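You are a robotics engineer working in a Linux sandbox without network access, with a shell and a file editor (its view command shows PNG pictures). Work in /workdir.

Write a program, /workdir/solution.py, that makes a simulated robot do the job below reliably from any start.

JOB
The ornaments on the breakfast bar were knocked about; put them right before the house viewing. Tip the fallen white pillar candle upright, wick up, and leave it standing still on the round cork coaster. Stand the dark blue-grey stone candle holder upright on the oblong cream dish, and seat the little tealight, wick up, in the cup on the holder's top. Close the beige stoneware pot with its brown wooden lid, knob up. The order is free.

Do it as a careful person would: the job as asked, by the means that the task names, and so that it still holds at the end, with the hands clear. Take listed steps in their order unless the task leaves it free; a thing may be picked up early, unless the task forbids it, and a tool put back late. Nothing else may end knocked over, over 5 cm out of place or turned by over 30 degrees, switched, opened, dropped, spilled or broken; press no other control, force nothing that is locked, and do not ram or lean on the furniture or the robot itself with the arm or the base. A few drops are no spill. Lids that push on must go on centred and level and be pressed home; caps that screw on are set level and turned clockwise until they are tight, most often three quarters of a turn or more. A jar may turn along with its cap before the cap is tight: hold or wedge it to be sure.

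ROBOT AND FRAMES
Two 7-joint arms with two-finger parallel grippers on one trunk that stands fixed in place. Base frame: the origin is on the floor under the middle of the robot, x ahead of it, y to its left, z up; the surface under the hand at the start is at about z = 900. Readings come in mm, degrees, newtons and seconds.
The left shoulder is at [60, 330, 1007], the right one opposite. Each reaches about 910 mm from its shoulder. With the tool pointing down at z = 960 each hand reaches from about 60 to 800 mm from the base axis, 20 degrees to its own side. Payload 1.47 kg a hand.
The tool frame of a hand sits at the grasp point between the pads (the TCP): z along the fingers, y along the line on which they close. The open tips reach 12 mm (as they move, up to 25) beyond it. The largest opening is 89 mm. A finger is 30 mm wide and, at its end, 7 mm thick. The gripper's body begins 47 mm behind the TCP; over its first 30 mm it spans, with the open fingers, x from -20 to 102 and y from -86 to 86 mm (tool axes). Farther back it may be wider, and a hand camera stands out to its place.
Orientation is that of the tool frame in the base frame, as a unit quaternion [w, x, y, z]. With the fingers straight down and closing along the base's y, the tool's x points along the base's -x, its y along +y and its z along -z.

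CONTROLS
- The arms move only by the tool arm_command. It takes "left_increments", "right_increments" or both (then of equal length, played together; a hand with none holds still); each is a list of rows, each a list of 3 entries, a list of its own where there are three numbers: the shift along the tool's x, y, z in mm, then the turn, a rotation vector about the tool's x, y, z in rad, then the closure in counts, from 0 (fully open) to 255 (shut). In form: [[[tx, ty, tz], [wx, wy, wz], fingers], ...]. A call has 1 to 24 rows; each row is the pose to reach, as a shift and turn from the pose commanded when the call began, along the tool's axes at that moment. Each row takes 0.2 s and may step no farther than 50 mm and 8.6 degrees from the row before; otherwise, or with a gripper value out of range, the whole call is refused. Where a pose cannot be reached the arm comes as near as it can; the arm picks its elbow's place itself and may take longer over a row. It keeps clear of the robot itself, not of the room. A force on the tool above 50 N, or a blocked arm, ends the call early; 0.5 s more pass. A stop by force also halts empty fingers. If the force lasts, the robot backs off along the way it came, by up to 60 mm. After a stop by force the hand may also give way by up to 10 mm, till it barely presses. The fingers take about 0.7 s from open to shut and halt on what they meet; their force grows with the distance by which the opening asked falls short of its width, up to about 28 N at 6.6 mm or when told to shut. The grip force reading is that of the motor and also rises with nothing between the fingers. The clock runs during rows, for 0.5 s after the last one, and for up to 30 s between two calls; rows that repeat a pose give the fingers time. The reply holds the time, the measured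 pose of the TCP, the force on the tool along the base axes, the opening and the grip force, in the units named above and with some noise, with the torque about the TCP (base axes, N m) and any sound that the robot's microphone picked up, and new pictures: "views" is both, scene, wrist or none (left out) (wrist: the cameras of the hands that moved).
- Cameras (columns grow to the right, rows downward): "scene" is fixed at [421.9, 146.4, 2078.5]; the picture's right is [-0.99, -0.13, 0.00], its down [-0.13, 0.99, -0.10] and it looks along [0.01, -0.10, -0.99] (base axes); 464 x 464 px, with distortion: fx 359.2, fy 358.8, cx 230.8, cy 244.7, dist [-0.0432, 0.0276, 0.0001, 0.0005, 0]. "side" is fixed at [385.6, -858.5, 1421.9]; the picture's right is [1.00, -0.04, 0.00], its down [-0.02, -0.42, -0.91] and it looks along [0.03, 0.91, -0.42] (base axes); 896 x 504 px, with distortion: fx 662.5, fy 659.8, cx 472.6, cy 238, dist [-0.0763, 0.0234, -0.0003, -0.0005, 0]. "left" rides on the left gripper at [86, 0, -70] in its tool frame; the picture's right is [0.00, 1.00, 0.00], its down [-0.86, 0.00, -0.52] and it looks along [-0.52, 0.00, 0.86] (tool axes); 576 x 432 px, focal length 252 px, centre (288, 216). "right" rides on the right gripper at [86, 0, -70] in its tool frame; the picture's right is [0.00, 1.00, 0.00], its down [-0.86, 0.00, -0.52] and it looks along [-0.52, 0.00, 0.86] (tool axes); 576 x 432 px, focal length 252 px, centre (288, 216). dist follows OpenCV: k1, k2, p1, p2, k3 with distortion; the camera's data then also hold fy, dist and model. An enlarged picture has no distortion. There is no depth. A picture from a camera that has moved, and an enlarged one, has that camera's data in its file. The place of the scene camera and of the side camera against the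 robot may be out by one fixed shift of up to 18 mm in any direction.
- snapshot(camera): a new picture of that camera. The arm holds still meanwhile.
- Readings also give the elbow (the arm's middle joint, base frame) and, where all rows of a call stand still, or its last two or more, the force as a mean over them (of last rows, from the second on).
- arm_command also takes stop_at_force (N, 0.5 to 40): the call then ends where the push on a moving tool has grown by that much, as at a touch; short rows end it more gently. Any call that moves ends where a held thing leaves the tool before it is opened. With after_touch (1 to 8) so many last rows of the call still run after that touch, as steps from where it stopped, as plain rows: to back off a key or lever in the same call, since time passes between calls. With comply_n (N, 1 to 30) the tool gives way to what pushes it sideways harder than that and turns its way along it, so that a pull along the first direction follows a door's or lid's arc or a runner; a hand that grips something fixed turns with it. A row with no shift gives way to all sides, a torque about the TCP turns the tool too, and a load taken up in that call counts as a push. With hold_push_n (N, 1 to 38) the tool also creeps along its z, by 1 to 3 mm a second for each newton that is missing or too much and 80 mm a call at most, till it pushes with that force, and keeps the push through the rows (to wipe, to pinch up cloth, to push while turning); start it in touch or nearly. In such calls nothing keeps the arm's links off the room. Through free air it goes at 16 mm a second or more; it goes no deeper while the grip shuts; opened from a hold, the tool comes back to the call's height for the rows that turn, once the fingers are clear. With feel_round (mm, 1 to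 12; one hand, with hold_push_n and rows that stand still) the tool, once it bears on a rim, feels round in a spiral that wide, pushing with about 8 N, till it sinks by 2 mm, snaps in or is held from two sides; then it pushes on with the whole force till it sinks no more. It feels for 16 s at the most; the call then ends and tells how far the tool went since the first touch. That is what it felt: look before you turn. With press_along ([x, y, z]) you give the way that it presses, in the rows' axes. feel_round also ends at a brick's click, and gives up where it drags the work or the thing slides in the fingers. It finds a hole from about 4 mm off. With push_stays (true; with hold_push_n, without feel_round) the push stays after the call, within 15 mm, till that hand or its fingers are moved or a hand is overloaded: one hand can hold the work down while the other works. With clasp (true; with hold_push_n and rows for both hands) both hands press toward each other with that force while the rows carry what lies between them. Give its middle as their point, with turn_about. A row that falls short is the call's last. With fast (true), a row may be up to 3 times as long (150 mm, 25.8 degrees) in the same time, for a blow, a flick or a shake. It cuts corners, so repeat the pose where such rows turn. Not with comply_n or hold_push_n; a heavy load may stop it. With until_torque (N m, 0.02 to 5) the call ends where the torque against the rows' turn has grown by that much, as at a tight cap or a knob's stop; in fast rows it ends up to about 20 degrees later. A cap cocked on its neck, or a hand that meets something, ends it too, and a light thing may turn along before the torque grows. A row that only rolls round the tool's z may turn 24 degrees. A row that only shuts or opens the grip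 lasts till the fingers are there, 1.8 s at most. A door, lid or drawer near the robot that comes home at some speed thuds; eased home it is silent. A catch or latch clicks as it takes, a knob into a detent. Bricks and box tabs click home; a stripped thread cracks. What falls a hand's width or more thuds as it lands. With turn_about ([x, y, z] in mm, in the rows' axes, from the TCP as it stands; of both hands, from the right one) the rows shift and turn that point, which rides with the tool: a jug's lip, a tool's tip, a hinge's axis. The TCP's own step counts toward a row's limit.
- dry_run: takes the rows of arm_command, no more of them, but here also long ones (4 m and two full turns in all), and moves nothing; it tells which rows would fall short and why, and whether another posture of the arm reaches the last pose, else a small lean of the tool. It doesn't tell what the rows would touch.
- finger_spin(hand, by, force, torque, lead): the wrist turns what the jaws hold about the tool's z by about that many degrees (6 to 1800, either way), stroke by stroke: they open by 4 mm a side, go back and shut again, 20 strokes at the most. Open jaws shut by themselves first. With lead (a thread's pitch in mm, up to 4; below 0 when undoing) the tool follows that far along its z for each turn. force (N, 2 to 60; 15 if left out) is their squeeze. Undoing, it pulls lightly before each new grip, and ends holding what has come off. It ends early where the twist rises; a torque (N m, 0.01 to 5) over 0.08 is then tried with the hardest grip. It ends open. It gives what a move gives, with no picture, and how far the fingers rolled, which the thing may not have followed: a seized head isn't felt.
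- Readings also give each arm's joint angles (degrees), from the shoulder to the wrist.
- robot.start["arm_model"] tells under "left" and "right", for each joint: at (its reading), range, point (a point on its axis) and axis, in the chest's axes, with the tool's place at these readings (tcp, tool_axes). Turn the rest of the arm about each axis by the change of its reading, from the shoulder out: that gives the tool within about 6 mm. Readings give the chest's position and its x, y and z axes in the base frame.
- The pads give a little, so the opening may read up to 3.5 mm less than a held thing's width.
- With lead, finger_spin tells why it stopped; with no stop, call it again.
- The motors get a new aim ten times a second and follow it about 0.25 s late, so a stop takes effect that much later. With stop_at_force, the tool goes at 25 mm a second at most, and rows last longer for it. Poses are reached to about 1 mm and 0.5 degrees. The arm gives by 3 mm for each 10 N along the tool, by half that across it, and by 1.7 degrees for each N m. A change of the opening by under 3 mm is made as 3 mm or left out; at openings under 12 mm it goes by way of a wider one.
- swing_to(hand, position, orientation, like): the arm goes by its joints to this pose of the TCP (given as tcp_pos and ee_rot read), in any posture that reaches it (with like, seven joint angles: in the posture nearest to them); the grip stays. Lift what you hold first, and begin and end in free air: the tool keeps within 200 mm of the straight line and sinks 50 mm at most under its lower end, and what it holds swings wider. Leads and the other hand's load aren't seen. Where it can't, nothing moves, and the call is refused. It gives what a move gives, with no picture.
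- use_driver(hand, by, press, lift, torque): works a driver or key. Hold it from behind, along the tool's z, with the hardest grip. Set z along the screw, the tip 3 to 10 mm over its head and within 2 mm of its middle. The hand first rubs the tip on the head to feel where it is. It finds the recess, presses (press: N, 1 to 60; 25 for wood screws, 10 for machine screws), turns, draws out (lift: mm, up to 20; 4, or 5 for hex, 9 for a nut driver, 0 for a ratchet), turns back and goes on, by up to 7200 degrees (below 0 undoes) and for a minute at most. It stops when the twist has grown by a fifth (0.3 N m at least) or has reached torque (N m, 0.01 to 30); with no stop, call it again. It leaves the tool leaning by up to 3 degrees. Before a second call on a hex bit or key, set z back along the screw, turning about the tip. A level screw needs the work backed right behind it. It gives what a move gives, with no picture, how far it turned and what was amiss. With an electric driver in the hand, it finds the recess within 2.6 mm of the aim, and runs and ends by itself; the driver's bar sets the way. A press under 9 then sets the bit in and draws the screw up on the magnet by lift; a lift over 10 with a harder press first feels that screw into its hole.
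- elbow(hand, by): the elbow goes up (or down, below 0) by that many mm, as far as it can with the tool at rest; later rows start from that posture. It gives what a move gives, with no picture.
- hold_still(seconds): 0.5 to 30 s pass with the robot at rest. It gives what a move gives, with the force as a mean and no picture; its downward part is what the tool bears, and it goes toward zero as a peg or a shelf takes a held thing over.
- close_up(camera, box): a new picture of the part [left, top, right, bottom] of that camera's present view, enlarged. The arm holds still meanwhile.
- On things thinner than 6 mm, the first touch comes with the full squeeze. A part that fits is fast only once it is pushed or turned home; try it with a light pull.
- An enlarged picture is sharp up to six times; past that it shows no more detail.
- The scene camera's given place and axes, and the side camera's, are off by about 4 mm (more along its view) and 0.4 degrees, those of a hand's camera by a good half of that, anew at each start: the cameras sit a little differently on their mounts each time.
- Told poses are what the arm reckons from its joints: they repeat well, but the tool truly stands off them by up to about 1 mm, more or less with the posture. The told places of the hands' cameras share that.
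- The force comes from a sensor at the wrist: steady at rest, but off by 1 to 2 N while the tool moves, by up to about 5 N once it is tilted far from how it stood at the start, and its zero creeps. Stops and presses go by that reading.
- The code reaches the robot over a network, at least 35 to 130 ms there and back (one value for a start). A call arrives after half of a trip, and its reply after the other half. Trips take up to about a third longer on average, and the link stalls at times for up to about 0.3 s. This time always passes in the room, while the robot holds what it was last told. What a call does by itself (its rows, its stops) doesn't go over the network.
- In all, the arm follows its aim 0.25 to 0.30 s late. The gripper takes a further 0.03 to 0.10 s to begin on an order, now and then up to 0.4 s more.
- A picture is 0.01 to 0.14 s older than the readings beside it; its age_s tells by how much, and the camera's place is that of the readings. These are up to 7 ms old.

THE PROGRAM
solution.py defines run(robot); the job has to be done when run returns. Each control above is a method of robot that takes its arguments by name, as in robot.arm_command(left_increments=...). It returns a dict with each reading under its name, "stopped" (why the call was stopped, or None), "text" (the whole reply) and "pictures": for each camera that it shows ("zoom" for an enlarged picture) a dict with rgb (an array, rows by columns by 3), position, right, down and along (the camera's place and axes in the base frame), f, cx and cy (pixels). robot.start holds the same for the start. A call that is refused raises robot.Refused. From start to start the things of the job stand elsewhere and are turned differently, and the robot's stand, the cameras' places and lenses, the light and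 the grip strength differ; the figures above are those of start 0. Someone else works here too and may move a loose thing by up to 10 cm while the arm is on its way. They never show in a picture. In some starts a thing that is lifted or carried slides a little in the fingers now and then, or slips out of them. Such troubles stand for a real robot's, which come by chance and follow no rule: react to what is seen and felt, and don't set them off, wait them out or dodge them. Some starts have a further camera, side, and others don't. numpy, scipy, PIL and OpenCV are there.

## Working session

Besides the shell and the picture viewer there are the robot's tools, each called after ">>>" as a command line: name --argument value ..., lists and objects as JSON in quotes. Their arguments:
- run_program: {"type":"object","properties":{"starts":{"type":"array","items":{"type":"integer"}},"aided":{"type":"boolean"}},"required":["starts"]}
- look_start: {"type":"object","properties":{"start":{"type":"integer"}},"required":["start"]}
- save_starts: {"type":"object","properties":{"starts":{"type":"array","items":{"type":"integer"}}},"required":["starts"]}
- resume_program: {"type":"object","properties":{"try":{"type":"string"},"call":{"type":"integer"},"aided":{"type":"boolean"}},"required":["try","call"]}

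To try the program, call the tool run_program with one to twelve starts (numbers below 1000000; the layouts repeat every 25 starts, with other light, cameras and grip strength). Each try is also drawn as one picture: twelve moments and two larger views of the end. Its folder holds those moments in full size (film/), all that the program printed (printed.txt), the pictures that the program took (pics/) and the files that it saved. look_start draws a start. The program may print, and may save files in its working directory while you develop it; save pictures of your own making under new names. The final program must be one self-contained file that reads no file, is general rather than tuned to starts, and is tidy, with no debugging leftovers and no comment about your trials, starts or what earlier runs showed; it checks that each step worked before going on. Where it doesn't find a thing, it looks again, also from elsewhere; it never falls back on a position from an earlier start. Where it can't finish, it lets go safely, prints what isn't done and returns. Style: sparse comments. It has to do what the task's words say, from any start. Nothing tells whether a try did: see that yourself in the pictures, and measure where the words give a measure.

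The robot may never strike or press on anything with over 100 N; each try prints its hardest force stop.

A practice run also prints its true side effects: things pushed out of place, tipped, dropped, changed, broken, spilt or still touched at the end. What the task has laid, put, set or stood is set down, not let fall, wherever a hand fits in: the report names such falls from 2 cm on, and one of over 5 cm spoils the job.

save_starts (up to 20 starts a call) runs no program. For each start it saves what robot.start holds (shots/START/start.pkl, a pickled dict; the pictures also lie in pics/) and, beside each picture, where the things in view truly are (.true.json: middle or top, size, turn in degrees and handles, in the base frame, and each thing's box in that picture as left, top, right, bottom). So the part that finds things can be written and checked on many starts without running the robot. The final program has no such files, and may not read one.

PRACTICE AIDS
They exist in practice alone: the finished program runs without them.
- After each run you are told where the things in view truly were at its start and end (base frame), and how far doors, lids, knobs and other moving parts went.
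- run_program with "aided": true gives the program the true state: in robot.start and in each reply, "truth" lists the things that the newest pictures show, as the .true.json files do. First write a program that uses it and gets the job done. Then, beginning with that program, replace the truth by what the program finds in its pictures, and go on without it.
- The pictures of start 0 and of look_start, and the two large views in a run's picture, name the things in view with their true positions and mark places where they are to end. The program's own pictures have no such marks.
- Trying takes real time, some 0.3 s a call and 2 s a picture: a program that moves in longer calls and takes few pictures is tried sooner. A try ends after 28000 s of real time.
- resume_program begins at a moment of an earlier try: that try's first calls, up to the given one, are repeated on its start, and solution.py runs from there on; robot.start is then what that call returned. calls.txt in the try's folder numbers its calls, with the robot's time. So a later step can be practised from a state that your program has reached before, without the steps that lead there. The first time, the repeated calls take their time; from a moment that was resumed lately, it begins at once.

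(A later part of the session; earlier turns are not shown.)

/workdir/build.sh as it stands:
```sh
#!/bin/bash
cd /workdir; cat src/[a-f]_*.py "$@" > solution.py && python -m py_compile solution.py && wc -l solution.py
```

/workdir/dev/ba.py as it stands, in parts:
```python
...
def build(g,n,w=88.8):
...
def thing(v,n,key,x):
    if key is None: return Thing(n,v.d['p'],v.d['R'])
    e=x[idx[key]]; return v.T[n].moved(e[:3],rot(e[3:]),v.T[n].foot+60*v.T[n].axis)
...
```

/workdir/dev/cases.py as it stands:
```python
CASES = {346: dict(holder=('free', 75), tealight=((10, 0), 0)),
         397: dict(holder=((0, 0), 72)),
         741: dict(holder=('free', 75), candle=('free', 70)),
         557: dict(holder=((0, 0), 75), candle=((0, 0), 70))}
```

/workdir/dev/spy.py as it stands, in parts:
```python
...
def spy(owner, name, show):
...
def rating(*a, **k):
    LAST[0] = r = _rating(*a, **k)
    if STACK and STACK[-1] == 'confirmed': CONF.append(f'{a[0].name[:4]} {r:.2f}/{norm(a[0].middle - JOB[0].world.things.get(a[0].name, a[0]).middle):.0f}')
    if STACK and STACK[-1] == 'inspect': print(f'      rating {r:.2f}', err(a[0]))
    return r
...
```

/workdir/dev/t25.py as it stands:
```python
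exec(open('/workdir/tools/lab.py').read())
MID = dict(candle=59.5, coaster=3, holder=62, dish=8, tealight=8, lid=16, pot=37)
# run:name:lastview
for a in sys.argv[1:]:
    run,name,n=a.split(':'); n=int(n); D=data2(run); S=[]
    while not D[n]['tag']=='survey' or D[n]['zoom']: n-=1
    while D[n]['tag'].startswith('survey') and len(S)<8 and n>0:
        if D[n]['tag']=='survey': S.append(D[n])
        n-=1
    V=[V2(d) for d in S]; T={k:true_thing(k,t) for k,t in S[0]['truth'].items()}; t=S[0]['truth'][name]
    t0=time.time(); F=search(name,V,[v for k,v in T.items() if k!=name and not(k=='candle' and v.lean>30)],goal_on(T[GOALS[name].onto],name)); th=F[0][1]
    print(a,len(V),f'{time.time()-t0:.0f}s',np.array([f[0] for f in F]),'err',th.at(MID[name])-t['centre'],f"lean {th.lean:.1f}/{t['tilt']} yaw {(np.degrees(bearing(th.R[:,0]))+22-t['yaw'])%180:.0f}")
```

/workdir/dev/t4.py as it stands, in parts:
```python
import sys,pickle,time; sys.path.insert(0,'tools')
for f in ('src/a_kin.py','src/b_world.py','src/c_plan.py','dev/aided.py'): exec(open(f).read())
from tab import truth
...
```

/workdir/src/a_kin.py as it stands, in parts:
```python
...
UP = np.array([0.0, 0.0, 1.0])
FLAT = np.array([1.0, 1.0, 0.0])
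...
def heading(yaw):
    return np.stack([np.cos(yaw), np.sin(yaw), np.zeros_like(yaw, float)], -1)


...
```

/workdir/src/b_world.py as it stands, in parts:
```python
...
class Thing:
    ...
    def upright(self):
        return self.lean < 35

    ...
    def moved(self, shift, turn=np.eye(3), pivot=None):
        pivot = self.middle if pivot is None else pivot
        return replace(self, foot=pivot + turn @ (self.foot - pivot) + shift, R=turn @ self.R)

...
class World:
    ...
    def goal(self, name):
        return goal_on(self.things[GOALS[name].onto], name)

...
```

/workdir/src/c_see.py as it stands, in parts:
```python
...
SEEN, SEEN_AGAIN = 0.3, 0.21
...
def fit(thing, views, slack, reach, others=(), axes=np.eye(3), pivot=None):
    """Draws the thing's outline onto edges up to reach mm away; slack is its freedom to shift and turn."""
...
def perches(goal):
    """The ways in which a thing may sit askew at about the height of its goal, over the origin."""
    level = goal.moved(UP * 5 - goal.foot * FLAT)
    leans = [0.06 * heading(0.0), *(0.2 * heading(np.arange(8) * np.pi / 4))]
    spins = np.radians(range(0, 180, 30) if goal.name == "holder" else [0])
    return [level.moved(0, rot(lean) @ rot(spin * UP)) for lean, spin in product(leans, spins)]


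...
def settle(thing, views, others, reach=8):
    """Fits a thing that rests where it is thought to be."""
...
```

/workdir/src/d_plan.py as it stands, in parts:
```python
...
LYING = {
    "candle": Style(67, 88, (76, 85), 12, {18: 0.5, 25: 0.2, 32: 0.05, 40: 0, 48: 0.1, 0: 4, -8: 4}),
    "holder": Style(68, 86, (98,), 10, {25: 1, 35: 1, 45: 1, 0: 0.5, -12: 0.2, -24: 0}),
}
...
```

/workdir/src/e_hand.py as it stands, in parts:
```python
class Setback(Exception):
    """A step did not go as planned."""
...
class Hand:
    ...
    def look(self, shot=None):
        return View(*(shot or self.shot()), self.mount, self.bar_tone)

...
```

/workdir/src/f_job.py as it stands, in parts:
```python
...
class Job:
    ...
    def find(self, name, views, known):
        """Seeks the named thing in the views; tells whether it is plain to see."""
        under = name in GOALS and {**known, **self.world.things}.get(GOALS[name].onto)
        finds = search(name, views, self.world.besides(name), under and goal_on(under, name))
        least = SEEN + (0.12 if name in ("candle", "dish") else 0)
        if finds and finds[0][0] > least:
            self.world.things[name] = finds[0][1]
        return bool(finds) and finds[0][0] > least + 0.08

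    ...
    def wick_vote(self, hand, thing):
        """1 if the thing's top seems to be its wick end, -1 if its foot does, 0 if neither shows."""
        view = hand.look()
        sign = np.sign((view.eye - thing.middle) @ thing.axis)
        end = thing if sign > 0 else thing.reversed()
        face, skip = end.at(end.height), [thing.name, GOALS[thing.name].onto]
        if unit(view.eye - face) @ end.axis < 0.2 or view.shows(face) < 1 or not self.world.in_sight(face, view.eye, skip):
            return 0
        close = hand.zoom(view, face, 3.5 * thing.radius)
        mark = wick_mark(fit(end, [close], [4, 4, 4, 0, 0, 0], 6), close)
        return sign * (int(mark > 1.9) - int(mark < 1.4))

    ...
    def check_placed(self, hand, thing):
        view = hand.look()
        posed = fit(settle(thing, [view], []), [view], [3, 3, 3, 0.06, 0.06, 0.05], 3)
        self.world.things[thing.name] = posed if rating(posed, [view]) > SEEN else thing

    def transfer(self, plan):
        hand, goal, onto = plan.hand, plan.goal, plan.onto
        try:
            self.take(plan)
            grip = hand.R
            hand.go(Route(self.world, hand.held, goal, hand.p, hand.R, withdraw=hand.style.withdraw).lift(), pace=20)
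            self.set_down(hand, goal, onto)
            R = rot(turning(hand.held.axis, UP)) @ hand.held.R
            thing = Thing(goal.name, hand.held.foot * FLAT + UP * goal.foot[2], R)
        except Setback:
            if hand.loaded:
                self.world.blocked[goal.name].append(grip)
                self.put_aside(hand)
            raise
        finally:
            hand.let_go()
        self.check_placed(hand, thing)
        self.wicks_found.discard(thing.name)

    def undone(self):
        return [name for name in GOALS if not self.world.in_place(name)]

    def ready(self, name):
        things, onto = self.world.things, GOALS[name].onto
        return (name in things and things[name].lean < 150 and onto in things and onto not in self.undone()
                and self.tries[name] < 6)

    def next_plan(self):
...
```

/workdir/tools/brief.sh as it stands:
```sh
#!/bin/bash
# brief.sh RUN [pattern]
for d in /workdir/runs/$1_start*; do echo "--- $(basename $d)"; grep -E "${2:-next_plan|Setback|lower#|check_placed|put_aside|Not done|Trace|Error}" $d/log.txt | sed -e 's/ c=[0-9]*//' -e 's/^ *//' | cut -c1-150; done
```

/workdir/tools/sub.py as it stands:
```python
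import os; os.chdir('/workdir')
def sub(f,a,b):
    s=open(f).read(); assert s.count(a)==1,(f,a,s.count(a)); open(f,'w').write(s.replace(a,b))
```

View /workdir/dev/m1.png

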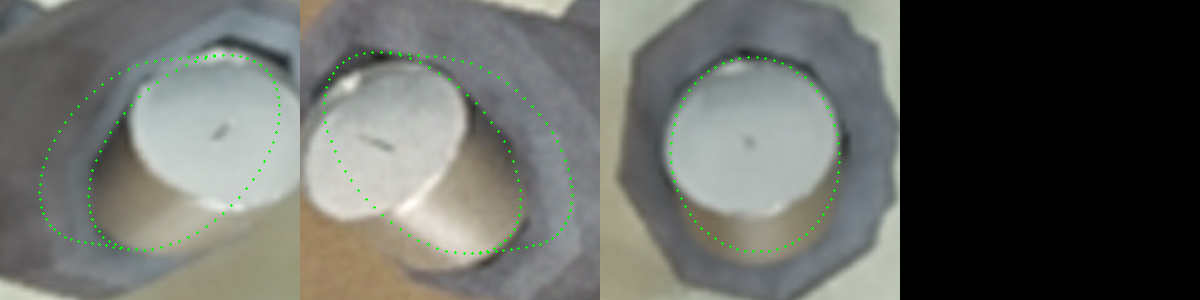

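```bash
cd /workdir && export OMP_NUM_THREADS=1; python - <<'E'
exec(open('tools/sub.py').read())
sub('src/c_see.py','''    leans = [0.06 * heading(0.0), *(0.2 * heading(np.arange(8) * np.pi / 4))]
''','''    sizes = (0.2, 0.5, 0.75) if goal.name == "tealight" else (0.2,)
    leans = [0.06 * heading(0.0)] + [size * heading(k * np.pi / 4) for size, k in product(sizes, range(8))]
''')
sub('src/c_see.py','level = goal.moved(UP * 5 - goal.foot * FLAT)','level = goal.moved(UP * (9 if goal.name == "tealight" else 5) - goal.foot * FLAT)')
sub('src/b_world.py','return self.lean < 35','return self.lean < 55')
f='src/f_job.py'
sub(f,'least = SEEN + (0.12 if name in ("candle", "dish") else 0)','least = SEEN + (0.1 if name in ("candle", "dish", "tealight") else 0)')
sub(f,'''        return (name in things and things[name].lean < 150 and onto in things and onto not in self.undone()
                and self.tries[name] < 6)
''','''        graspable = name in things and things[name].lean < (130 if name in LYING else 55)
        return graspable and onto in things and onto not in self.undone() and self.tries[name] < 6
''')
sub(f,'finds[0][0] > least + 0.08','finds[0][0] > least + 0.06')
E
python dev/t25.py 023_start0:tealight:90 020_start1:tealight:112 020_start5:tealight:85; grep -h "confirmed" runs/018_start*/log.txt runs/016_start*/log.txt | grep -o "teal [0-9.]*/[0-7]\b" | sort | uniq -c | head -8 | tr '\n' ' '; grep -h "search#.*tealight \[[^]]* 10[12][0-9]" runs/01[4-8]*/log.txt | awk '{print $4}' | sort | tr '\n' ' '
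```

```text
023_start0:tealight:90 8 3s [0.46 0.45 0.34 0.33 0.32 0.31 0.19 0.19 0.19 0.18 0.18 0.16 0.12] err [-0.62 -1.03 -1.12] lean 42.8/43 yaw 103
020_start1:tealight:112 8 3s [0.54 0.53 0.53 0.28 0.28 0.21 0.2  0.19 0.19 0.19 0.16 0.15 0.12] err [ 0.84 -0.37 -1.58] lean 1.5/0 yaw 168
020_start5:tealight:85 5 2s [0.53 0.53 0.52 0.52 0.38 0.23 0.22 0.22 0.22 0.22 0.21 0.11 0.11] err [ 2.12 -0.44 -2.44] lean 1.4/0 yaw 5
      1 teal 0.00/2       1 teal 0.02/0       1 teal 0.33/3       1 teal 0.34/2       1 teal 0.35/2       1 teal 0.35/3       1 teal 0.37/4       1 teal 0.38/1 
```

```bash
cd /workdir && export OMP_NUM_THREADS=1; python - <<'E'
exec(open('tools/sub.py').read())
f='src/f_job.py'
sub(f,'''        view = hand.look()
        posed = fit(settle(thing, [view], []), [view], [3, 3, 3, 0.06, 0.06, 0.05], 3)
        self.world.things[thing.name] = posed if rating(posed, [view]) > SEEN else thing
''','''        view = hand.look()
        posed = fit(settle(thing, [view], []), [view], [3, 3, 3, 0.06, 0.06, 0.05], 3)
        if rating(posed, [view]) < SEEN:
            del self.world.things[thing.name]
            raise Setback(f"the {thing.name} is not where it was set down")
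        self.world.things[thing.name] = posed
''')
sub(f,'''        self.check_placed(hand, thing)
        self.wicks_found.discard(thing.name)
''','''        self.wicks_found.discard(thing.name)
        self.check_placed(hand, thing)
''')
E
./build.sh dev/spy.py; awk 'length>120{print FILENAME": "FNR": "length}' src/*.py
```

```text
1421 solution.py
src/b_world.py: 175: 129
src/b_world.py: 196: 121
src/c_see.py: 100: 121
src/e_hand.py: 145: 122
src/f_job.py: 70: 123
```

>>> run_program --starts '[58,59,60,61,62,63,64,65,66,67,68,69]' --aided true

```text
start 58: the program ran to its end; ended at 448 s after 174 calls; force stops 0; side effects: none; picture: runs/024_start58/film.png
truly, at the start (base frame, mm): pillar candle middle [556.0, 5.0, 934.0], turned -2.0 degrees; coaster middle [535.0, 304.0, 903.0], turned -42.0 degrees; stone candle holder middle [684.0, -372.0, 962.0], turned -68.0 degrees; butter dish middle [305.0, -129.0, 908.0], turned 179.0 degrees; tealight middle [663.0, 122.0, 908.0], turned -67.0 degrees; candle holder cup top [684.0, -372.0, 1007.0], turned -90.0 degrees; wooden lid middle [550.0, -135.0, 916.0], turned -89.0 degrees; stoneware pot middle [429.0, 172.0, 937.0], turned 167.0 degrees
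truly, at the end (base frame, mm): pillar candle middle [536.0, 305.0, 965.0], turned -82.0 degrees; coaster middle [535.0, 303.0, 903.0], turned -42.0 degrees; stone candle holder middle [305.0, -128.0, 968.0], turned -65.0 degrees; butter dish middle [305.0, -129.0, 908.0], turned 179.0 degrees; tealight middle [305.0, -129.0, 1022.0], turned -127.0 degrees; candle holder cup top [305.0, -128.0, 1013.0], turned -87.0 degrees; wooden lid middle [429.0, 172.0, 986.0], turned -45.0 degrees; stoneware pot middle [429.0, 172.0, 937.0], turned 167.0 degrees; leaf bunch middle [750.0, -420.0, 1092.0], turned -90.0 degrees; teaspoon middle [615.0, 460.0, 907.0], turned -82.0 degrees
All is in place. setbacks 1

start 59: the program ran to its end; ended at 331 s after 142 calls; force stops 0; side effects: none; picture: runs/024_start59/film.png
truly, at the start (base frame, mm): pillar candle middle [556.0, 55.0, 934.0], turned -2.0 degrees; coaster middle [447.0, 213.0, 903.0], turned -165.0 degrees; stone candle holder middle [684.0, -322.0, 962.0], turned -68.0 degrees; butter dish middle [338.0, -135.0, 908.0], turned -147.0 degrees; tealight middle [612.0, 216.0, 908.0], turned -36.0 degrees; candle holder cup top [684.0, -322.0, 1007.0], turned -90.0 degrees; wooden lid middle [550.0, -85.0, 916.0], turned -89.0 degrees; stoneware pot middle [433.0, 403.0, 937.0], turned 102.0 degrees; leaf bunch middle [750.0, -370.0, 1092.0], turned -90.0 degrees
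truly, at the end (base frame, mm): pillar candle middle [447.0, 214.0, 965.0], turned -82.0 degrees; coaster middle [447.0, 212.0, 903.0], turned -165.0 degrees; stone candle holder middle [338.0, -136.0, 968.0], turned 2.0 degrees; butter dish middle [338.0, -135.0, 908.0], turned -147.0 degrees; tealight middle [337.0, -137.0, 1022.0], turned -37.0 degrees; candle holder cup top [338.0, -136.0, 1013.0], turned -20.0 degrees; wooden lid middle [433.0, 404.0, 986.0], turned -90.0 degrees; stoneware pot middle [433.0, 403.0, 937.0], turned 102.0 degrees; leaf bunch middle [750.0, -370.0, 1092.0], turned -90.0 degrees; teaspoon middle [615.0, 510.0, 907.0], turned -82.0 degrees
All is in place. setbacks 0

start 60: the simulator could not run this start; take another

start 61: the program ran to its end; ended at 317 s after 142 calls; force stops 0; side effects: none; picture: runs/024_start61/film.png
truly, at the start (base frame, mm): pillar candle middle [635.0, 55.0, 934.0], turned 3.0 degrees; coaster middle [553.0, 447.0, 903.0], turned -179.0 degrees; stone candle holder middle [734.0, -322.0, 962.0], turned -68.0 degrees; butter dish middle [465.0, 88.0, 908.0], turned 168.0 degrees; tealight middle [681.0, 108.0, 908.0], turned 179.0 degrees; candle holder cup top [734.0, -322.0, 1007.0], turned -90.0 degrees; wooden lid middle [600.0, -85.0, 916.0], turned -89.0 degrees; stoneware pot middle [381.0, 360.0, 937.0], turned 116.0 degrees
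truly, at the end (base frame, mm): pillar candle middle [554.0, 447.0, 965.0], turned -21.0 degrees; coaster middle [553.0, 448.0, 903.0], turned -180.0 degrees; stone candle holder middle [466.0, 86.0, 968.0], turned -37.0 degrees; butter dish middle [465.0, 88.0, 908.0], turned 168.0 degrees; tealight middle [466.0, 86.0, 1022.0], turned 178.0 degrees; candle holder cup top [466.0, 86.0, 1013.0], turned -59.0 degrees; wooden lid middle [382.0, 361.0, 986.0], turned -90.0 degrees; stoneware pot middle [381.0, 360.0, 937.0], turned 116.0 degrees; leaf bunch middle [800.0, -370.0, 1092.0], turned -90.0 degrees
truly, parts that move: kettle switch turns from 0 (shut) to 14 (open) degrees: 0 at the start, 0 to 0 on the way, 0 at the end
All is in place. setbacks 0

start 62: the program ran to its end; ended at 403 s after 172 calls; force stops 0; side effects: none; picture: runs/024_start62/film.png
truly, at the start (base frame, mm): pillar candle middle [606.0, -45.0, 934.0], turned -2.0 degrees; coaster middle [429.0, 405.0, 903.0], turned 83.0 degrees; stone candle holder middle [734.0, -422.0, 962.0], turned -68.0 degrees; butter dish middle [423.0, -170.0, 908.0], turned -128.0 degrees; tealight middle [624.0, 265.0, 908.0], turned 176.0 degrees; candle holder cup top [734.0, -422.0, 1007.0], turned -90.0 degrees; wooden lid middle [600.0, -185.0, 916.0], turned -89.0 degrees; stoneware pot middle [418.0, 123.0, 937.0], turned 83.0 degrees
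truly, at the end (base frame, mm): pillar candle middle [429.0, 406.0, 965.0], turned -102.0 degrees; coaster middle [429.0, 405.0, 903.0], turned 83.0 degrees; stone candle holder middle [422.0, -172.0, 968.0], turned 18.0 degrees; butter dish middle [423.0, -170.0, 908.0], turned -128.0 degrees; tealight middle [421.0, -171.0, 1022.0], turned 117.0 degrees; candle holder cup top [422.0, -172.0, 1013.0], turned -4.0 degrees; wooden lid middle [418.0, 123.0, 986.0], turned -90.0 degrees; stoneware pot middle [418.0, 123.0, 937.0], turned 83.0 degrees; leaf bunch middle [800.0, -470.0, 1092.0], turned -90.0 degrees
truly, parts that move: kettle switch turns from 0 (shut) to 14 (open) degrees: 0 at the start, 0 to 0 on the way, 0 at the end
All is in place. setbacks 1

start 63: the program ran to its end; ended at 358 s after 142 calls; force stops 0; side effects: none; picture: runs/024_start63/film.png
truly, at the start (base frame, mm): pillar candle middle [605.0, 5.0, 934.0], turned -3.0 degrees; coaster middle [539.0, 77.0, 903.0], turned -67.0 degrees; stone candle holder middle [734.0, -372.0, 962.0], turned -68.0 degrees; butter dish middle [366.0, -105.0, 908.0], turned -71.0 degrees; tealight middle [652.0, -43.0, 908.0], turned -26.0 degrees; candle holder cup top [734.0, -372.0, 1007.0], turned -90.0 degrees; wooden lid middle [600.0, -135.0, 916.0], turned -89.0 degrees; stoneware pot middle [495.0, 338.0, 937.0], turned -74.0 degrees
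truly, at the end (base frame, mm): pillar candle middle [539.0, 77.0, 965.0], turned -106.0 degrees; coaster middle [539.0, 77.0, 903.0], turned -67.0 degrees; stone candle holder middle [367.0, -104.0, 968.0], turned 22.0 degrees; butter dish middle [366.0, -105.0, 908.0], turned -71.0 degrees; tealight middle [367.0, -105.0, 1022.0], turned -27.0 degrees; candle holder cup top [367.0, -104.0, 1013.0], turned 0.0 degrees; wooden lid middle [495.0, 338.0, 986.0], turned -89.0 degrees; stoneware pot middle [495.0, 338.0, 937.0], turned -74.0 degrees; leaf bunch middle [800.0, -420.0, 1092.0], turned -90.0 degrees
All is in place. setbacks 0

start 64: the program ran to its end; ended at 362 s after 143 calls; force stops 0; side effects: none; picture: runs/024_start64/film.png
truly, at the start (base frame, mm): pillar candle middle [556.0, 5.0, 934.0], turned -2.0 degrees; coaster middle [492.0, 208.0, 903.0], turned -88.0 degrees; stone candle holder middle [684.0, -372.0, 962.0], turned -68.0 degrees; butter dish middle [357.0, -150.0, 908.0], turned -169.0 degrees; tealight middle [671.0, 27.0, 908.0], turned 152.0 degrees; candle holder cup top [684.0, -372.0, 1007.0], turned -90.0 degrees; wooden lid middle [550.0, -135.0, 916.0], turned -89.0 degrees; stoneware pot middle [315.0, 119.0, 937.0], turned 26.0 degrees
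truly, at the end (base frame, mm): pillar candle middle [493.0, 208.0, 965.0], turned -82.0 degrees; coaster middle [492.0, 207.0, 903.0], turned -88.0 degrees; stone candle holder middle [356.0, -151.0, 968.0], turned 12.0 degrees; butter dish middle [357.0, -150.0, 908.0], turned -169.0 degrees; tealight middle [356.0, -151.0, 1022.0], turned 149.0 degrees; candle holder cup top [356.0, -151.0, 1013.0], turned -10.0 degrees; wooden lid middle [315.0, 119.0, 986.0], turned -89.0 degrees; stoneware pot middle [315.0, 119.0, 937.0], turned 26.0 degrees; leaf bunch middle [750.0, -420.0, 1092.0], turned -90.0 degrees; teaspoon middle [615.0, 460.0, 907.0], turned -82.0 degrees
All is in place. setbacks 0

start 65: the program ran to its end; ended at 590 s after 225 calls; force stops 0; side effects: none; picture: runs/024_start65/film.png
truly, at the start (base frame, mm): pillar candle middle [606.0, 55.0, 934.0], turned -2.0 degrees; coaster middle [610.0, 360.0, 903.0], turned -90.0 degrees; stone candle holder middle [734.0, -322.0, 962.0], turned -68.0 degrees; butter dish middle [415.0, 212.0, 908.0], turned -178.0 degrees; tealight middle [576.0, 270.0, 908.0], turned -22.0 degrees; candle holder cup top [734.0, -322.0, 1007.0], turned -90.0 degrees; wooden lid middle [600.0, -85.0, 916.0], turned -89.0 degrees; stoneware pot middle [447.0, 431.0, 937.0], turned -38.0 degrees
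truly, at the end (base frame, mm): pillar candle middle [624.0, 388.0, 965.0], turned -86.0 degrees; coaster middle [623.0, 389.0, 903.0], turned -104.0 degrees; stone candle holder middle [415.0, 211.0, 968.0], turned -14.0 degrees; butter dish middle [415.0, 212.0, 908.0], turned -178.0 degrees; tealight middle [416.0, 211.0, 1022.0], turned -26.0 degrees; candle holder cup top [415.0, 211.0, 1013.0], turned -36.0 degrees; wooden lid middle [442.0, 432.0, 986.0], turned -88.0 degrees; stoneware pot middle [444.0, 432.0, 937.0], turned -37.0 degrees; leaf bunch middle [800.0, -370.0, 1092.0], turned -90.0 degrees
truly, parts that move: kettle switch turns from 0 (shut) to 14 (open) degrees: 0 at the start, 0 to 0 on the way, 0 at the end
All is in place. setbacks 2

start 66: the program ran to its end; ended at 355 s after 142 calls; force stops 0; side effects: none; picture: runs/024_start66/film.png
truly, at the start (base frame, mm): pillar candle middle [605.0, 56.0, 946.0], turned 32.0 degrees; coaster middle [550.0, 400.0, 903.0], turned 78.0 degrees; stone candle holder middle [734.0, -322.0, 962.0], turned -68.0 degrees; butter dish middle [635.0, 72.0, 908.0], turned 1.0 degrees; tealight middle [614.0, 198.0, 908.0], turned -22.0 degrees; candle holder cup top [734.0, -322.0, 1007.0], turned -90.0 degrees; wooden lid middle [600.0, -85.0, 916.0], turned -89.0 degrees; stoneware pot middle [420.0, 358.0, 937.0], turned 60.0 degrees
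truly, at the end (base frame, mm): pillar candle middle [550.0, 401.0, 965.0], turned -83.0 degrees; coaster middle [550.0, 399.0, 903.0], turned 78.0 degrees; stone candle holder middle [634.0, 72.0, 968.0], turned -29.0 degrees; butter dish middle [635.0, 72.0, 908.0], turned 1.0 degrees; tealight middle [634.0, 73.0, 1022.0], turned -25.0 degrees; candle holder cup top [634.0, 72.0, 1013.0], turned -51.0 degrees; wooden lid middle [420.0, 358.0, 986.0], turned -90.0 degrees; stoneware pot middle [420.0, 358.0, 937.0], turned 60.0 degrees; leaf bunch middle [800.0, -370.0, 1092.0], turned -90.0 degrees
truly, parts that move: kettle switch turns from 0 (shut) to 14 (open) degrees: 0 at the start, 0 to 0 on the way, 0 at the end
All is in place. setbacks 0

start 67: the program ran to its end; ended at 333 s after 145 calls; force stops 0; side effects: none; picture: runs/024_start67/film.png
truly, at the start (base frame, mm): pillar candle middle [615.0, -21.0, 947.0], turned -28.0 degrees; coaster middle [545.0, 539.0, 903.0], turned -152.0 degrees; stone candle holder middle [734.0, -372.0, 962.0], turned -68.0 degrees; butter dish middle [632.0, 54.0, 908.0], turned -14.0 degrees; tealight middle [597.0, 319.0, 908.0], turned -47.0 degrees; candle holder cup top [734.0, -372.0, 1007.0], turned -90.0 degrees; wooden lid middle [600.0, -135.0, 916.0], turned -89.0 degrees; stoneware pot middle [363.0, 68.0, 937.0], turned 139.0 degrees
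truly, at the end (base frame, mm): pillar candle middle [546.0, 539.0, 965.0], turned -66.0 degrees; coaster middle [545.0, 538.0, 903.0], turned -152.0 degrees; stone candle holder middle [632.0, 54.0, 968.0], turned -9.0 degrees; butter dish middle [632.0, 54.0, 908.0], turned -14.0 degrees; tealight middle [631.0, 54.0, 1022.0], turned -47.0 degrees; candle holder cup top [632.0, 54.0, 1013.0], turned -31.0 degrees; wooden lid middle [363.0, 68.0, 986.0], turned -90.0 degrees; stoneware pot middle [363.0, 68.0, 937.0], turned 139.0 degrees; leaf bunch middle [800.0, -420.0, 1092.0], turned -90.0 degrees
truly, parts that move: kettle switch turns from 0 (shut) to 14 (open) degrees: 0 at the start, 0 to 0 on the way, 0 at the end
All is in place. setbacks 0

start 68: the program ran to its end; ended at 360 s after 161 calls; force stops 0; side effects: none; picture: runs/024_start68/film.png
truly, at the start (base frame, mm): pillar candle middle [556.0, -45.0, 934.0], turned -2.0 degrees; coaster middle [471.0, 245.0, 903.0], turned -48.0 degrees; stone candle holder middle [684.0, -422.0, 962.0], turned -68.0 degrees; butter dish middle [336.0, -156.0, 908.0], turned 154.0 degrees; tealight middle [714.0, 15.0, 908.0], turned 43.0 degrees; candle holder cup top [684.0, -422.0, 1007.0], turned -90.0 degrees; wooden lid middle [550.0, -185.0, 916.0], turned -89.0 degrees; stoneware pot middle [519.0, 62.0, 937.0], turned -99.0 degrees
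truly, at the end (base frame, mm): pillar candle middle [472.0, 245.0, 965.0], turned -98.0 degrees; coaster middle [471.0, 245.0, 903.0], turned -48.0 degrees; stone candle holder middle [337.0, -157.0, 968.0], turned 22.0 degrees; butter dish middle [336.0, -156.0, 908.0], turned 154.0 degrees; tealight middle [337.0, -158.0, 1022.0], turned 40.0 degrees; candle holder cup top [337.0, -157.0, 1013.0], turned 0.0 degrees; wooden lid middle [519.0, 62.0, 986.0], turned -89.0 degrees; stoneware pot middle [519.0, 62.0, 937.0], turned -99.0 degrees; leaf bunch middle [750.0, -470.0, 1092.0], turned -90.0 degrees; sugar bowl lid middle [680.0, 520.0, 976.0], turned -90.0 degrees; teaspoon middle [615.0, 410.0, 907.0], turned -82.0 degrees
All is in place. setbacks 0

start 69: the simulator could not run this start; take another
```

```bash
cd /workdir && export OMP_NUM_THREADS=1; tools/brief.sh 024 'Setback|put_aside|Not done|Trace|Error|lower#.* False' 2>&1 | cut -c1-140; grep -n "" runs/024_start65/log.txt | sed -n '/next_plan#1[0-9]/,/next_plan#[5-9][0-9]/p' | grep -v -E "confirmed|rating| plan#|wick|survey" | sed -e 's/ c=[0-9]*//' -e 's/  */ /g' -e 's/the force on the tool changed by as much/force/' | cut -c1-150 | head -44
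```

```text
--- 024_start58
Setback: stopped in row 7 (right hand): the held thing left the tool
--- 024_start59
--- 024_start60
--- 024_start61
--- 024_start62
Setback: the lid is not where it was seen
--- 024_start63
--- 024_start64
--- 024_start65
put_aside#26 t=146 at [ 619.8  152.5 1032.9]
Setback: the coaster is not where it was seen
Setback: the lid is not where it was seen
--- 024_start66
--- 024_start67
--- 024_start68
--- 024_start69
16:next_plan#15 t=59 == candle>coaster left cost 0.6 yaw -92 tilt 31
19:take#17 t=115 width 64.4 candle [605.5 55.3 932.7] lean 89.9 ERR [-0.5 0.3 -1.3] true tilt 90
20:in_grip#18 t=117 0.64 moved 0.4 candle [ 606.5 56. 1008.5] lean 91.4 ERR [-0.5 1. -0.5] true tilt 90
21:check_target#18 t=117 0.00 sight 0.00 coaster [611. 359.6 903.2] lean 0.0 ERR [ 1. -0.4 0.2] true tilt 0
22:route#18 t=117 cost 0.5 turn 0 margin 55.0 bow 37
23:in_grip#19 t=121 0.28 moved 49.0 candle [580.8 304.1 982.8] lean 28.7 ERR [-0.2 -4.9 4.8] true tilt 28
24:check_target#19 t=121 0.08 sight 0.46 coaster [611. 359.6 903.2] lean 0.0 ERR [-12. -29.4 0.2] true tilt 0
25:route#19 t=121 cost 0.3 turn 0 margin 22.0 bow 0
26:in_grip#20 t=124 0.61 moved 6.0 candle [611.2 361.2 989.6] lean 0.1 ERR [-0.8 -0.8 0.6] true tilt 0
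27: in_grip#21 t=124 0.60 moved 0.1 candle [611.2 361.2 989.5] lean 0.1 ERR [-0.8 -0.8 0.5] true tilt 0
28: route#21 t=124 cost 0.6 turn 0 margin 22.0 bow 0
29: in_grip#22 t=124 0.61 moved 0.0 candle [611.2 361.2 989.5] lean 0.1 ERR [-0.8 -0.8 0.5] true tilt 0
30: route#22 t=124 cost 0.6 turn 0 margin 22.0 bow 0
31: in_grip#23 t=128 0.62 moved 0.1 candle [617.4 228.7 995.1] lean 0.1 ERR [-0.6 -0.3 0.1] true tilt 0
32: route#23 t=128 cost 0.6 turn 0 margin 22.0 bow 0
33: in_grip#24 t=137 0.56 moved 0.0 candle [620.5 150.5 981.7] lean 0.2 ERR [ 0.5 -0.5 -0.3] true tilt 0
34: route#24 t=137 cost 0.6 turn 0 margin 22.0 bow 0
35: in_grip#25 t=141 0.56 moved 0.0 candle [620. 150. 970.7] lean 0.3 ERR [-0. -1. -0.3] true tilt 0
36: stop: force [619.8, 152.5, 1032.9] F [0.3, 0.1, -2.1] w 64.4 
37: in_grip#26 t=146 0.58 moved 0.1 candle [619.5 150.4 959.5] lean 0.5 ERR [-0.5 -0.6 -0.5] true tilt 0
38: lower#26 t=146 True foot [-0.4 0.9 -0. ] lean 0.5
39:put_aside#26 t=146 at [ 619.8 152.5 1032.9]
40:Setback: the coaster is not where it was seen
43: search#34 t=213 0.70 0.37* 0.36* 0.34* 0.33* 0.31* 0.31* 0.04* 0.04* 0.03* 0.02* 0.02* 0.01* candle [620.5 151.1 959.9] lean 0.0 ERR [0.5 0.1 0.9]
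44: search#34 t=213 0.55 0.19* 0.19* 0.18* 0.16* 0.15* 0.15* coaster [624.5 388.9 903.1] lean 0.0 ERR [ 1.5 -0.1 0.1] true tilt 0
45: search#34 t=213 0.57 0.24* 0.22* 0.22* 0.21* 0.18* 0.16* 0.14* 0.12* 0.12* 0.12* 0.11* 0.04* tealight [576.4 338.5 907.7] lean 0.0 ERR [-0.6 -0.5 
53:next_plan#37 t=213 == candle>coaster left cost 0.3 yaw 120 tilt -20
56:take#39 t=263 width 64.7 candle [620.7 150.3 959.5] lean 0.2 ERR [-0.3 -0.7 0.5] true tilt 0
57:in_grip#40 t=265 0.62 moved 0.4 candle [620.9 149.4 980.9] lean 0.7 ERR [-0.1 -0.6 -0.1] true tilt 0
58:check_target#40 t=265 0.00 sight 0.00 coaster [624.5 388.9 903.1] lean 0.0 ERR [ 1.5 -0.1 0.1] true tilt 0
59:route#40 t=265 cost 0.3 turn 0 margin 22.0 bow 0
60:in_grip#41 t=270 0.60 moved 0.6 candle [623.3 299.9 994.5] lean 0.7 ERR [ 0.3 -0.1 0.5] true tilt 1
61:check_target#41 t=270 0.46 sight 0.38 coaster [623.3 388.6 903. ] lean 0.0 ERR [ 0.3 -0.4 0. ] true tilt 0
62:route#41 t=270 cost 0.3 turn 0 margin 22.0 bow 0
63:in_grip#42 t=274 0.58 moved 0.1 candle [622.6 388.9 994.4] lean 0.2 ERR [-0.4 -0.1 0.4] true tilt 0
64:check_target#42 t=274 0.52 sight 0.65 coaster [624.1 388.3 903.1] lean 0.0 ERR [ 1.1 -0.7 0.1] true tilt 0
65:route#42 t=274 cost 0.3 turn 0 margin 22.0 bow 0
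66:in_grip#43 t=281 0.61 moved 0.0 candle [624.4 388.1 976.8] lean 0.2 ERR [ 0.4 -0.9 0.8] true tilt 0
67:check_target#43 t=281 0.45 sight 0.65 coaster [624.1 387.6 903.2] lean 0.0 ERR [ 1.1 -1.4 0.2] true tilt 0
68: stop: force [623.2, 390.2, 1007.1] F [0.4, 0.1, -1.0] w 64.7 
69: in_grip#44 t=288 0.58 moved 0.8 candle [624.5 387.5 966.1] lean 0.2 ERR [ 0.5 -0.5 0.1] true tilt 0
70:lower#44 t=288 True foot [ 0.4 -0.3 0.4] lean 0.2
71:check_placed#45 t=294 0.62 in place True candle [624.4 387.9 965.6] lean 0.5 ERR [ 0.4 -0.1 0.6] true tilt 0
79:next_plan#50 t=301 == lid>pot left cost 1.4 yaw -45 tilt 9
```

```bash
cd /workdir && wc -l src/*.py && cat build.sh && cat src/f_job.py
```

```text
  123 src/a_kin.py
  197 src/b_world.py
  379 src/c_see.py
  188 src/d_plan.py
  157 src/e_hand.py
  299 src/f_job.py
 1343 total
#!/bin/bash
cd /workdir; cat src/[a-f]_*.py "$@" > solution.py && python -m py_compile solution.py && wc -l solution.py


@dataclass
class Plan:
    cost: float
    grasp: int
    stand_off: np.ndarray
    hand: Hand
    goal: Thing
    onto: str


class Job:
    def __init__(self, robot):
        self.link, self.world = Link(robot), World()
        self.hands = [Hand(self.link, side, self.world) for side in ("left", "right")]
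        self.wicks_found = set()
        self.tries = dict.fromkeys(GOALS, 0)

    def tour(self, posts):
        """Yields each hand at each of the posts that it can safely reach."""
        for hand in self.hands:
            for q, cost in (hand.post(*post) for post in posts):
                with suppress(Blocked):
                    if cost < TOO_COSTLY:
                        hand.swing(q)
                        yield hand
            hand.go_home()

    def find(self, name, views, known):
        """Seeks the named thing in the views; tells whether it is plain to see."""
        under = name in GOALS and {**known, **self.world.things}.get(GOALS[name].onto)
        finds = search(name, views, self.world.besides(name), under and goal_on(under, name))
        least = SEEN + (0.1 if name in ("candle", "dish", "tealight") else 0)
        if finds and finds[0][0] > least:
            self.world.things[name] = finds[0][1]
        return bool(finds) and finds[0][0] > least + 0.06

    def survey(self, thorough):
        """Looks whether all is where it was, and seeks from further places whatever is not."""
        world = self.world
        for hand in self.hands:
            if hand.bar_tone is None:
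                hand.calibrate()
            hand.go_home()
        known, views = world.things, [hand.look() for hand in self.hands]
        if thorough or len(confirmed(known, views)) < len(PARTS):
            views += [hand.look() for hand in self.tour(INNER_POSTS)]
            world.clutter = clutter(views, [])
            for posts in FURTHER_POSTS:
                views += [hand.look() for hand in self.tour(posts)]
                world.things = confirmed(known, views)
                self.wicks_found &= world.things.keys()
                plain = [self.find(name, views, known) for name in PARTS if name not in world.things]
                world.things = {**covered(known, world.things), **world.things}
                world.clutter = clutter(views, world.besides())
                if all(plain) and not thorough:
                    break
        if "candle" in world.things:
            self.find_wick("candle")
        if world.in_place("tealight"):
            self.find_wick("tealight")

    def wick_vote(self, hand, thing):
        """1 if the thing's top seems to be its wick end, -1 if its foot does, 0 if neither shows."""
        view = hand.look()
        sign = np.sign((view.eye - thing.middle) @ thing.axis)
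        end = thing if sign > 0 else thing.reversed()
        face, skip = end.at(end.height), [thing.name, GOALS[thing.name].onto]
        if unit(view.eye - face) @ end.axis < 0.2 or view.shows(face) < 1 or not self.world.in_sight(face, view.eye, skip):
            return 0
        close = hand.zoom(view, face, 3.5 * thing.radius)
        mark = wick_mark(fit(end, [close], [4, 4, 4, 0, 0, 0], 6), close)
        return sign * (int(mark > 1.9) - int(mark < 1.4))

    def find_wick(self, name):
        """Turns the thing's pose end for end if need be, so that its axis points to the wick."""
        if name in self.wicks_found:
            return
        thing = self.world.things[name]
        votes = int(thing.upright) + sum(self.wick_vote(hand, thing) for hand in self.hands)
        for posts in (INNER_POSTS, *FURTHER_POSTS):
            if abs(votes) < 2:
                votes += sum(self.wick_vote(hand, thing) for hand in self.tour(posts))
        self.world.things[name] = thing if votes >= 0 else thing.reversed()
        self.wicks_found.add(name)

    def inspect(self, hand, name, close=False):
        """Looks whether the thing still is where it was, and refines its pose."""
        thing, others, view = self.world.things.pop(name), self.world.besides(), hand.look()
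        posed = fit(thing, [view], [3, 3, 0.3, 0, 0, 0], 5, others) if close else settle(thing, [view], others)
        if rating(posed, [view], others, shaded=close) < SEEN or norm(posed.middle - thing.middle) > 12:
            raise Setback(f"the {name} is not where it was seen")
        self.world.things[name] = posed
        return posed

    def choose(self, goal, onto):
        thing = self.world.things[goal.name]
        plans = [Plan(*hand.planner.pick(thing, goal, onto), hand, goal, onto) for hand in self.hands]
        return min(plans, key=lambda plan: plan.cost)

    def plan(self, name):
        """Straight to the goal if it can be, else to a spot that both hands reach."""
        direct = self.choose(self.world.goal(name), GOALS[name].onto)
        if direct.cost > TOO_COSTLY and norm((self.world.things[name].foot - MIDDLE) * FLAT) > 100:
            for spot in self.world.free_spots(name, MIDDLE)[:3]:
                relay = self.choose(spot, None)
                if relay.cost < direct.cost - 4:
                    return replace(relay, cost=relay.cost + 4)
        return direct

    def take(self, plan):
        def grasp(thing):
            return [column[plan.grasp] for column in grasps(thing)[:2]]

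        hand, name = plan.hand, plan.goal.name
        style = hand.style = style_of(self.world.things[name])
        p, R = grasp(self.world.things[name])
        try:
            hand.swing(hand.planner.ascent(plan.stand_off, p - STAND_OFF * R[:, 2], R, hand.q)[0])
            hand.fingers(style.opening)
            hand.go([(p - STAND_OFF * R[:, 2], R)], stop_at_force=4)
            p, R = grasp(self.inspect(hand, name))
            hand.go([(p - 0.7 * STAND_OFF * R[:, 2], R), (p, R)], stop_at_force=4)
        except Blocked:
            self.world.blocked[name].append(R)
            raise
        thing = self.inspect(hand, name, close=True)
        if norm(grasp(thing)[0] - p) > 4:
            raise Setback(f"the {name} has shifted")
        hand.fingers(style.width - 12)
        if abs(hand.width - style.width) > 5:
            raise Setback(f"the fingers did not close on the {name}")
        across = hand.R[:, 1]
        thing = thing.moved(-((thing.at(style.levels[0]) - hand.p) @ across) * across)
        hand.hold(thing.moved(0, rot(turning(thing.axis, unit(thing.axis - (thing.axis @ across) * across))), hand.p))

    def check_load(self, hand, view):
        """Notes how the load now sits in the fingers; tells whether the view shows that."""
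        if not hand.loaded:
            raise Setback(f"the {hand.load.name} has left the fingers")
        mark, thing = in_grip(hand.held, view, hand.p, hand.R, hand.width)
        if mark > SEEN_AGAIN:
            hand.hold(thing)
        return mark > SEEN_AGAIN

    def check_target(self, hand, view, onto):
        target, others = self.world.things[onto], [hand.held, *self.world.besides(onto, hand.load.name)]
        sight = view.share_in_sight(target, others)
        if sight > 0.3:
            posed = settle(target, [view], others)
            if rating(posed, [view], others) > SEEN:
                self.world.things[onto] = posed
            elif sight > 0.55:
                raise Setback(f"the {onto} is not where it was seen")

    def sighted_goal(self, hand, goal, onto):
        """Looks at the load and at what it goes onto, and gives the goal as it now is."""
        view = hand.look()
        self.check_load(hand, view)
        if not onto:
            return goal
        self.check_target(hand, view, onto)
        return self.world.goal(goal.name)

    def route(self, hand, goal, onto):
        state = hand.q[None], hand.p[None], hand.R[None]
        (cost,), (turn,), (margin,) = hand.planner.carry(hand.held, goal, onto, *state, hand.style)
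        return cost, Route(self.world, hand.held, goal, hand.p, hand.R, turn, margin)

    def carry(self, hand, goal, onto):
        """Brings the load over its goal, looking at both on the way; gives the tool's pose for landing."""
        for _ in range(8):
            goal = self.sighted_goal(hand, goal, onto)
            cost, route = self.route(hand, goal, onto)
            if cost > TOO_COSTLY:
                raise Setback(f"there is no safe way to set the {goal.name} down there")
            away = norm((hand.held.middle - goal.middle) * FLAT)
            if away < 8 and norm(route.tipping) < 0.1 and not route.turn:
                return route.landing()[:2]
            stages = route.travel()
            hand.go(stages[:-3] if away > 200 else stages)
        raise Setback(f"the {goal.name} does not stay put in the fingers")

    def seated(self, hand, goal, onto):
        """Whether the load, which now bears on something, is where it should be."""
        shown = self.check_load(hand, hand.look())
        if onto == "holder":
            return hand.lowest_tip < self.world.things[onto].top + 4.5
        rise, lean = (2, 2.5) if onto == "pot" else (4.5, 5)
        return shown and -4.5 < hand.held.foot[2] - goal.foot[2] < rise and hand.held.lean < lean

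    def lower(self, hand, goal, onto, p, R):
        if not hand.move([(p - UP * 12, R)], pace=2, stop_at_force=3):
            return False
        if self.seated(hand, goal, onto):
            return True
        if onto == "pot":
            hand.play([(hand.p, hand.R)] * 3, hold_push_n=8, feel_round=4, press_along=(-UP @ hand.R).tolist())
            return self.seated(hand, goal, onto)
        return False

    def set_down(self, hand, goal, onto):
        hover = UP * (24 if onto == "holder" else 11)
        for _ in range(4):
            p, R = self.carry(hand, goal, onto)
            hand.go([(p * FLAT + UP * hand.p[2], R)])
            hand.move([(p + hover, R)], stop_at_force=4)
            goal = self.sighted_goal(hand, goal, onto)
            Q = rot(turning(hand.held.axis, UP))
            p, R = goal.foot + Q @ (hand.p - hand.held.foot), Q @ hand.R
            if norm(p + hover - hand.p) < 10:
                hand.go([(p + hover, R)], pace=5)
                if self.lower(hand, goal, onto, p, R):
                    return
            hand.go([(hand.p + UP * 20, hand.R)])
        raise Setback(f"the {goal.name} does not come to rest")

    def put_aside(self, hand):
        """Sets the load on a free spot, or failing that on whatever is under it."""
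        with suppress(Setback):
            self.check_load(hand, hand.look())
            for spot in self.world.free_spots(hand.load.name, hand.p)[:12]:
                if self.route(hand, spot, None)[0] < TOO_COSTLY - 2:
                    return self.set_down(hand, spot, None)
        if hand.loaded:
            hand.move([(hand.p * FLAT + UP * (TABLE + 25), hand.R)], stop_at_force=3)

    def check_placed(self, hand, thing):
        view = hand.look()
        posed = fit(settle(thing, [view], []), [view], [3, 3, 3, 0.06, 0.06, 0.05], 3)
        if rating(posed, [view]) < SEEN:
            del self.world.things[thing.name]
            raise Setback(f"the {thing.name} is not where it was set down")
        self.world.things[thing.name] = posed

    def transfer(self, plan):
        hand, goal, onto = plan.hand, plan.goal, plan.onto
        try:
            self.take(plan)
            grip = hand.R
            hand.go(Route(self.world, hand.held, goal, hand.p, hand.R, withdraw=hand.style.withdraw).lift(), pace=20)
            self.set_down(hand, goal, onto)
            R = rot(turning(hand.held.axis, UP)) @ hand.held.R
            thing = Thing(goal.name, hand.held.foot * FLAT + UP * goal.foot[2], R)
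        except Setback:
            if hand.loaded:
                self.world.blocked[goal.name].append(grip)
                self.put_aside(hand)
            raise
        finally:
            hand.let_go()
        self.wicks_found.discard(thing.name)
        self.check_placed(hand, thing)

    def undone(self):
        return [name for name in GOALS if not self.world.in_place(name)]

    def ready(self, name):
        things, onto = self.world.things, GOALS[name].onto
        graspable = name in things and things[name].lean < (130 if name in LYING else 55)
        return graspable and onto in things and onto not in self.undone() and self.tries[name] < 6

    def next_plan(self):
        """The first step that is easy, else the one that is least hard."""
        plans = []
        for name in filter(self.ready, self.undone()):
            plan = self.plan(name)
            if plan.cost < 2 * TOO_COSTLY:
                plans.append((max(plan.cost, 4) + 2 * (self.tries[name] // 2), len(plans), plan))
        return min(plans)[2] if plans else None

    def step(self, thorough=False):
        """Looks round and does the next step; tells whether there was one."""
        self.survey(thorough)
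        plan = self.next_plan()
        if plan:
            self.tries[plan.goal.name] += 1
            self.transfer(plan)
        return bool(plan)

    def run(self):
        for _ in range(30):
            try:
                if not self.step() and not (self.undone() and self.step(thorough=True)):
                    break
            except Setback as setback:
                print(f"Setback: {setback}")
        for hand in self.hands:
            with suppress(Setback):
                hand.go_home()
        for name in self.undone():
            print(f"Not done: the {name} is not upright in its place on the {GOALS[name].onto}.")
        if not self.undone():
            print("All is in place.")


def run(robot):
    Job(robot).run()
```

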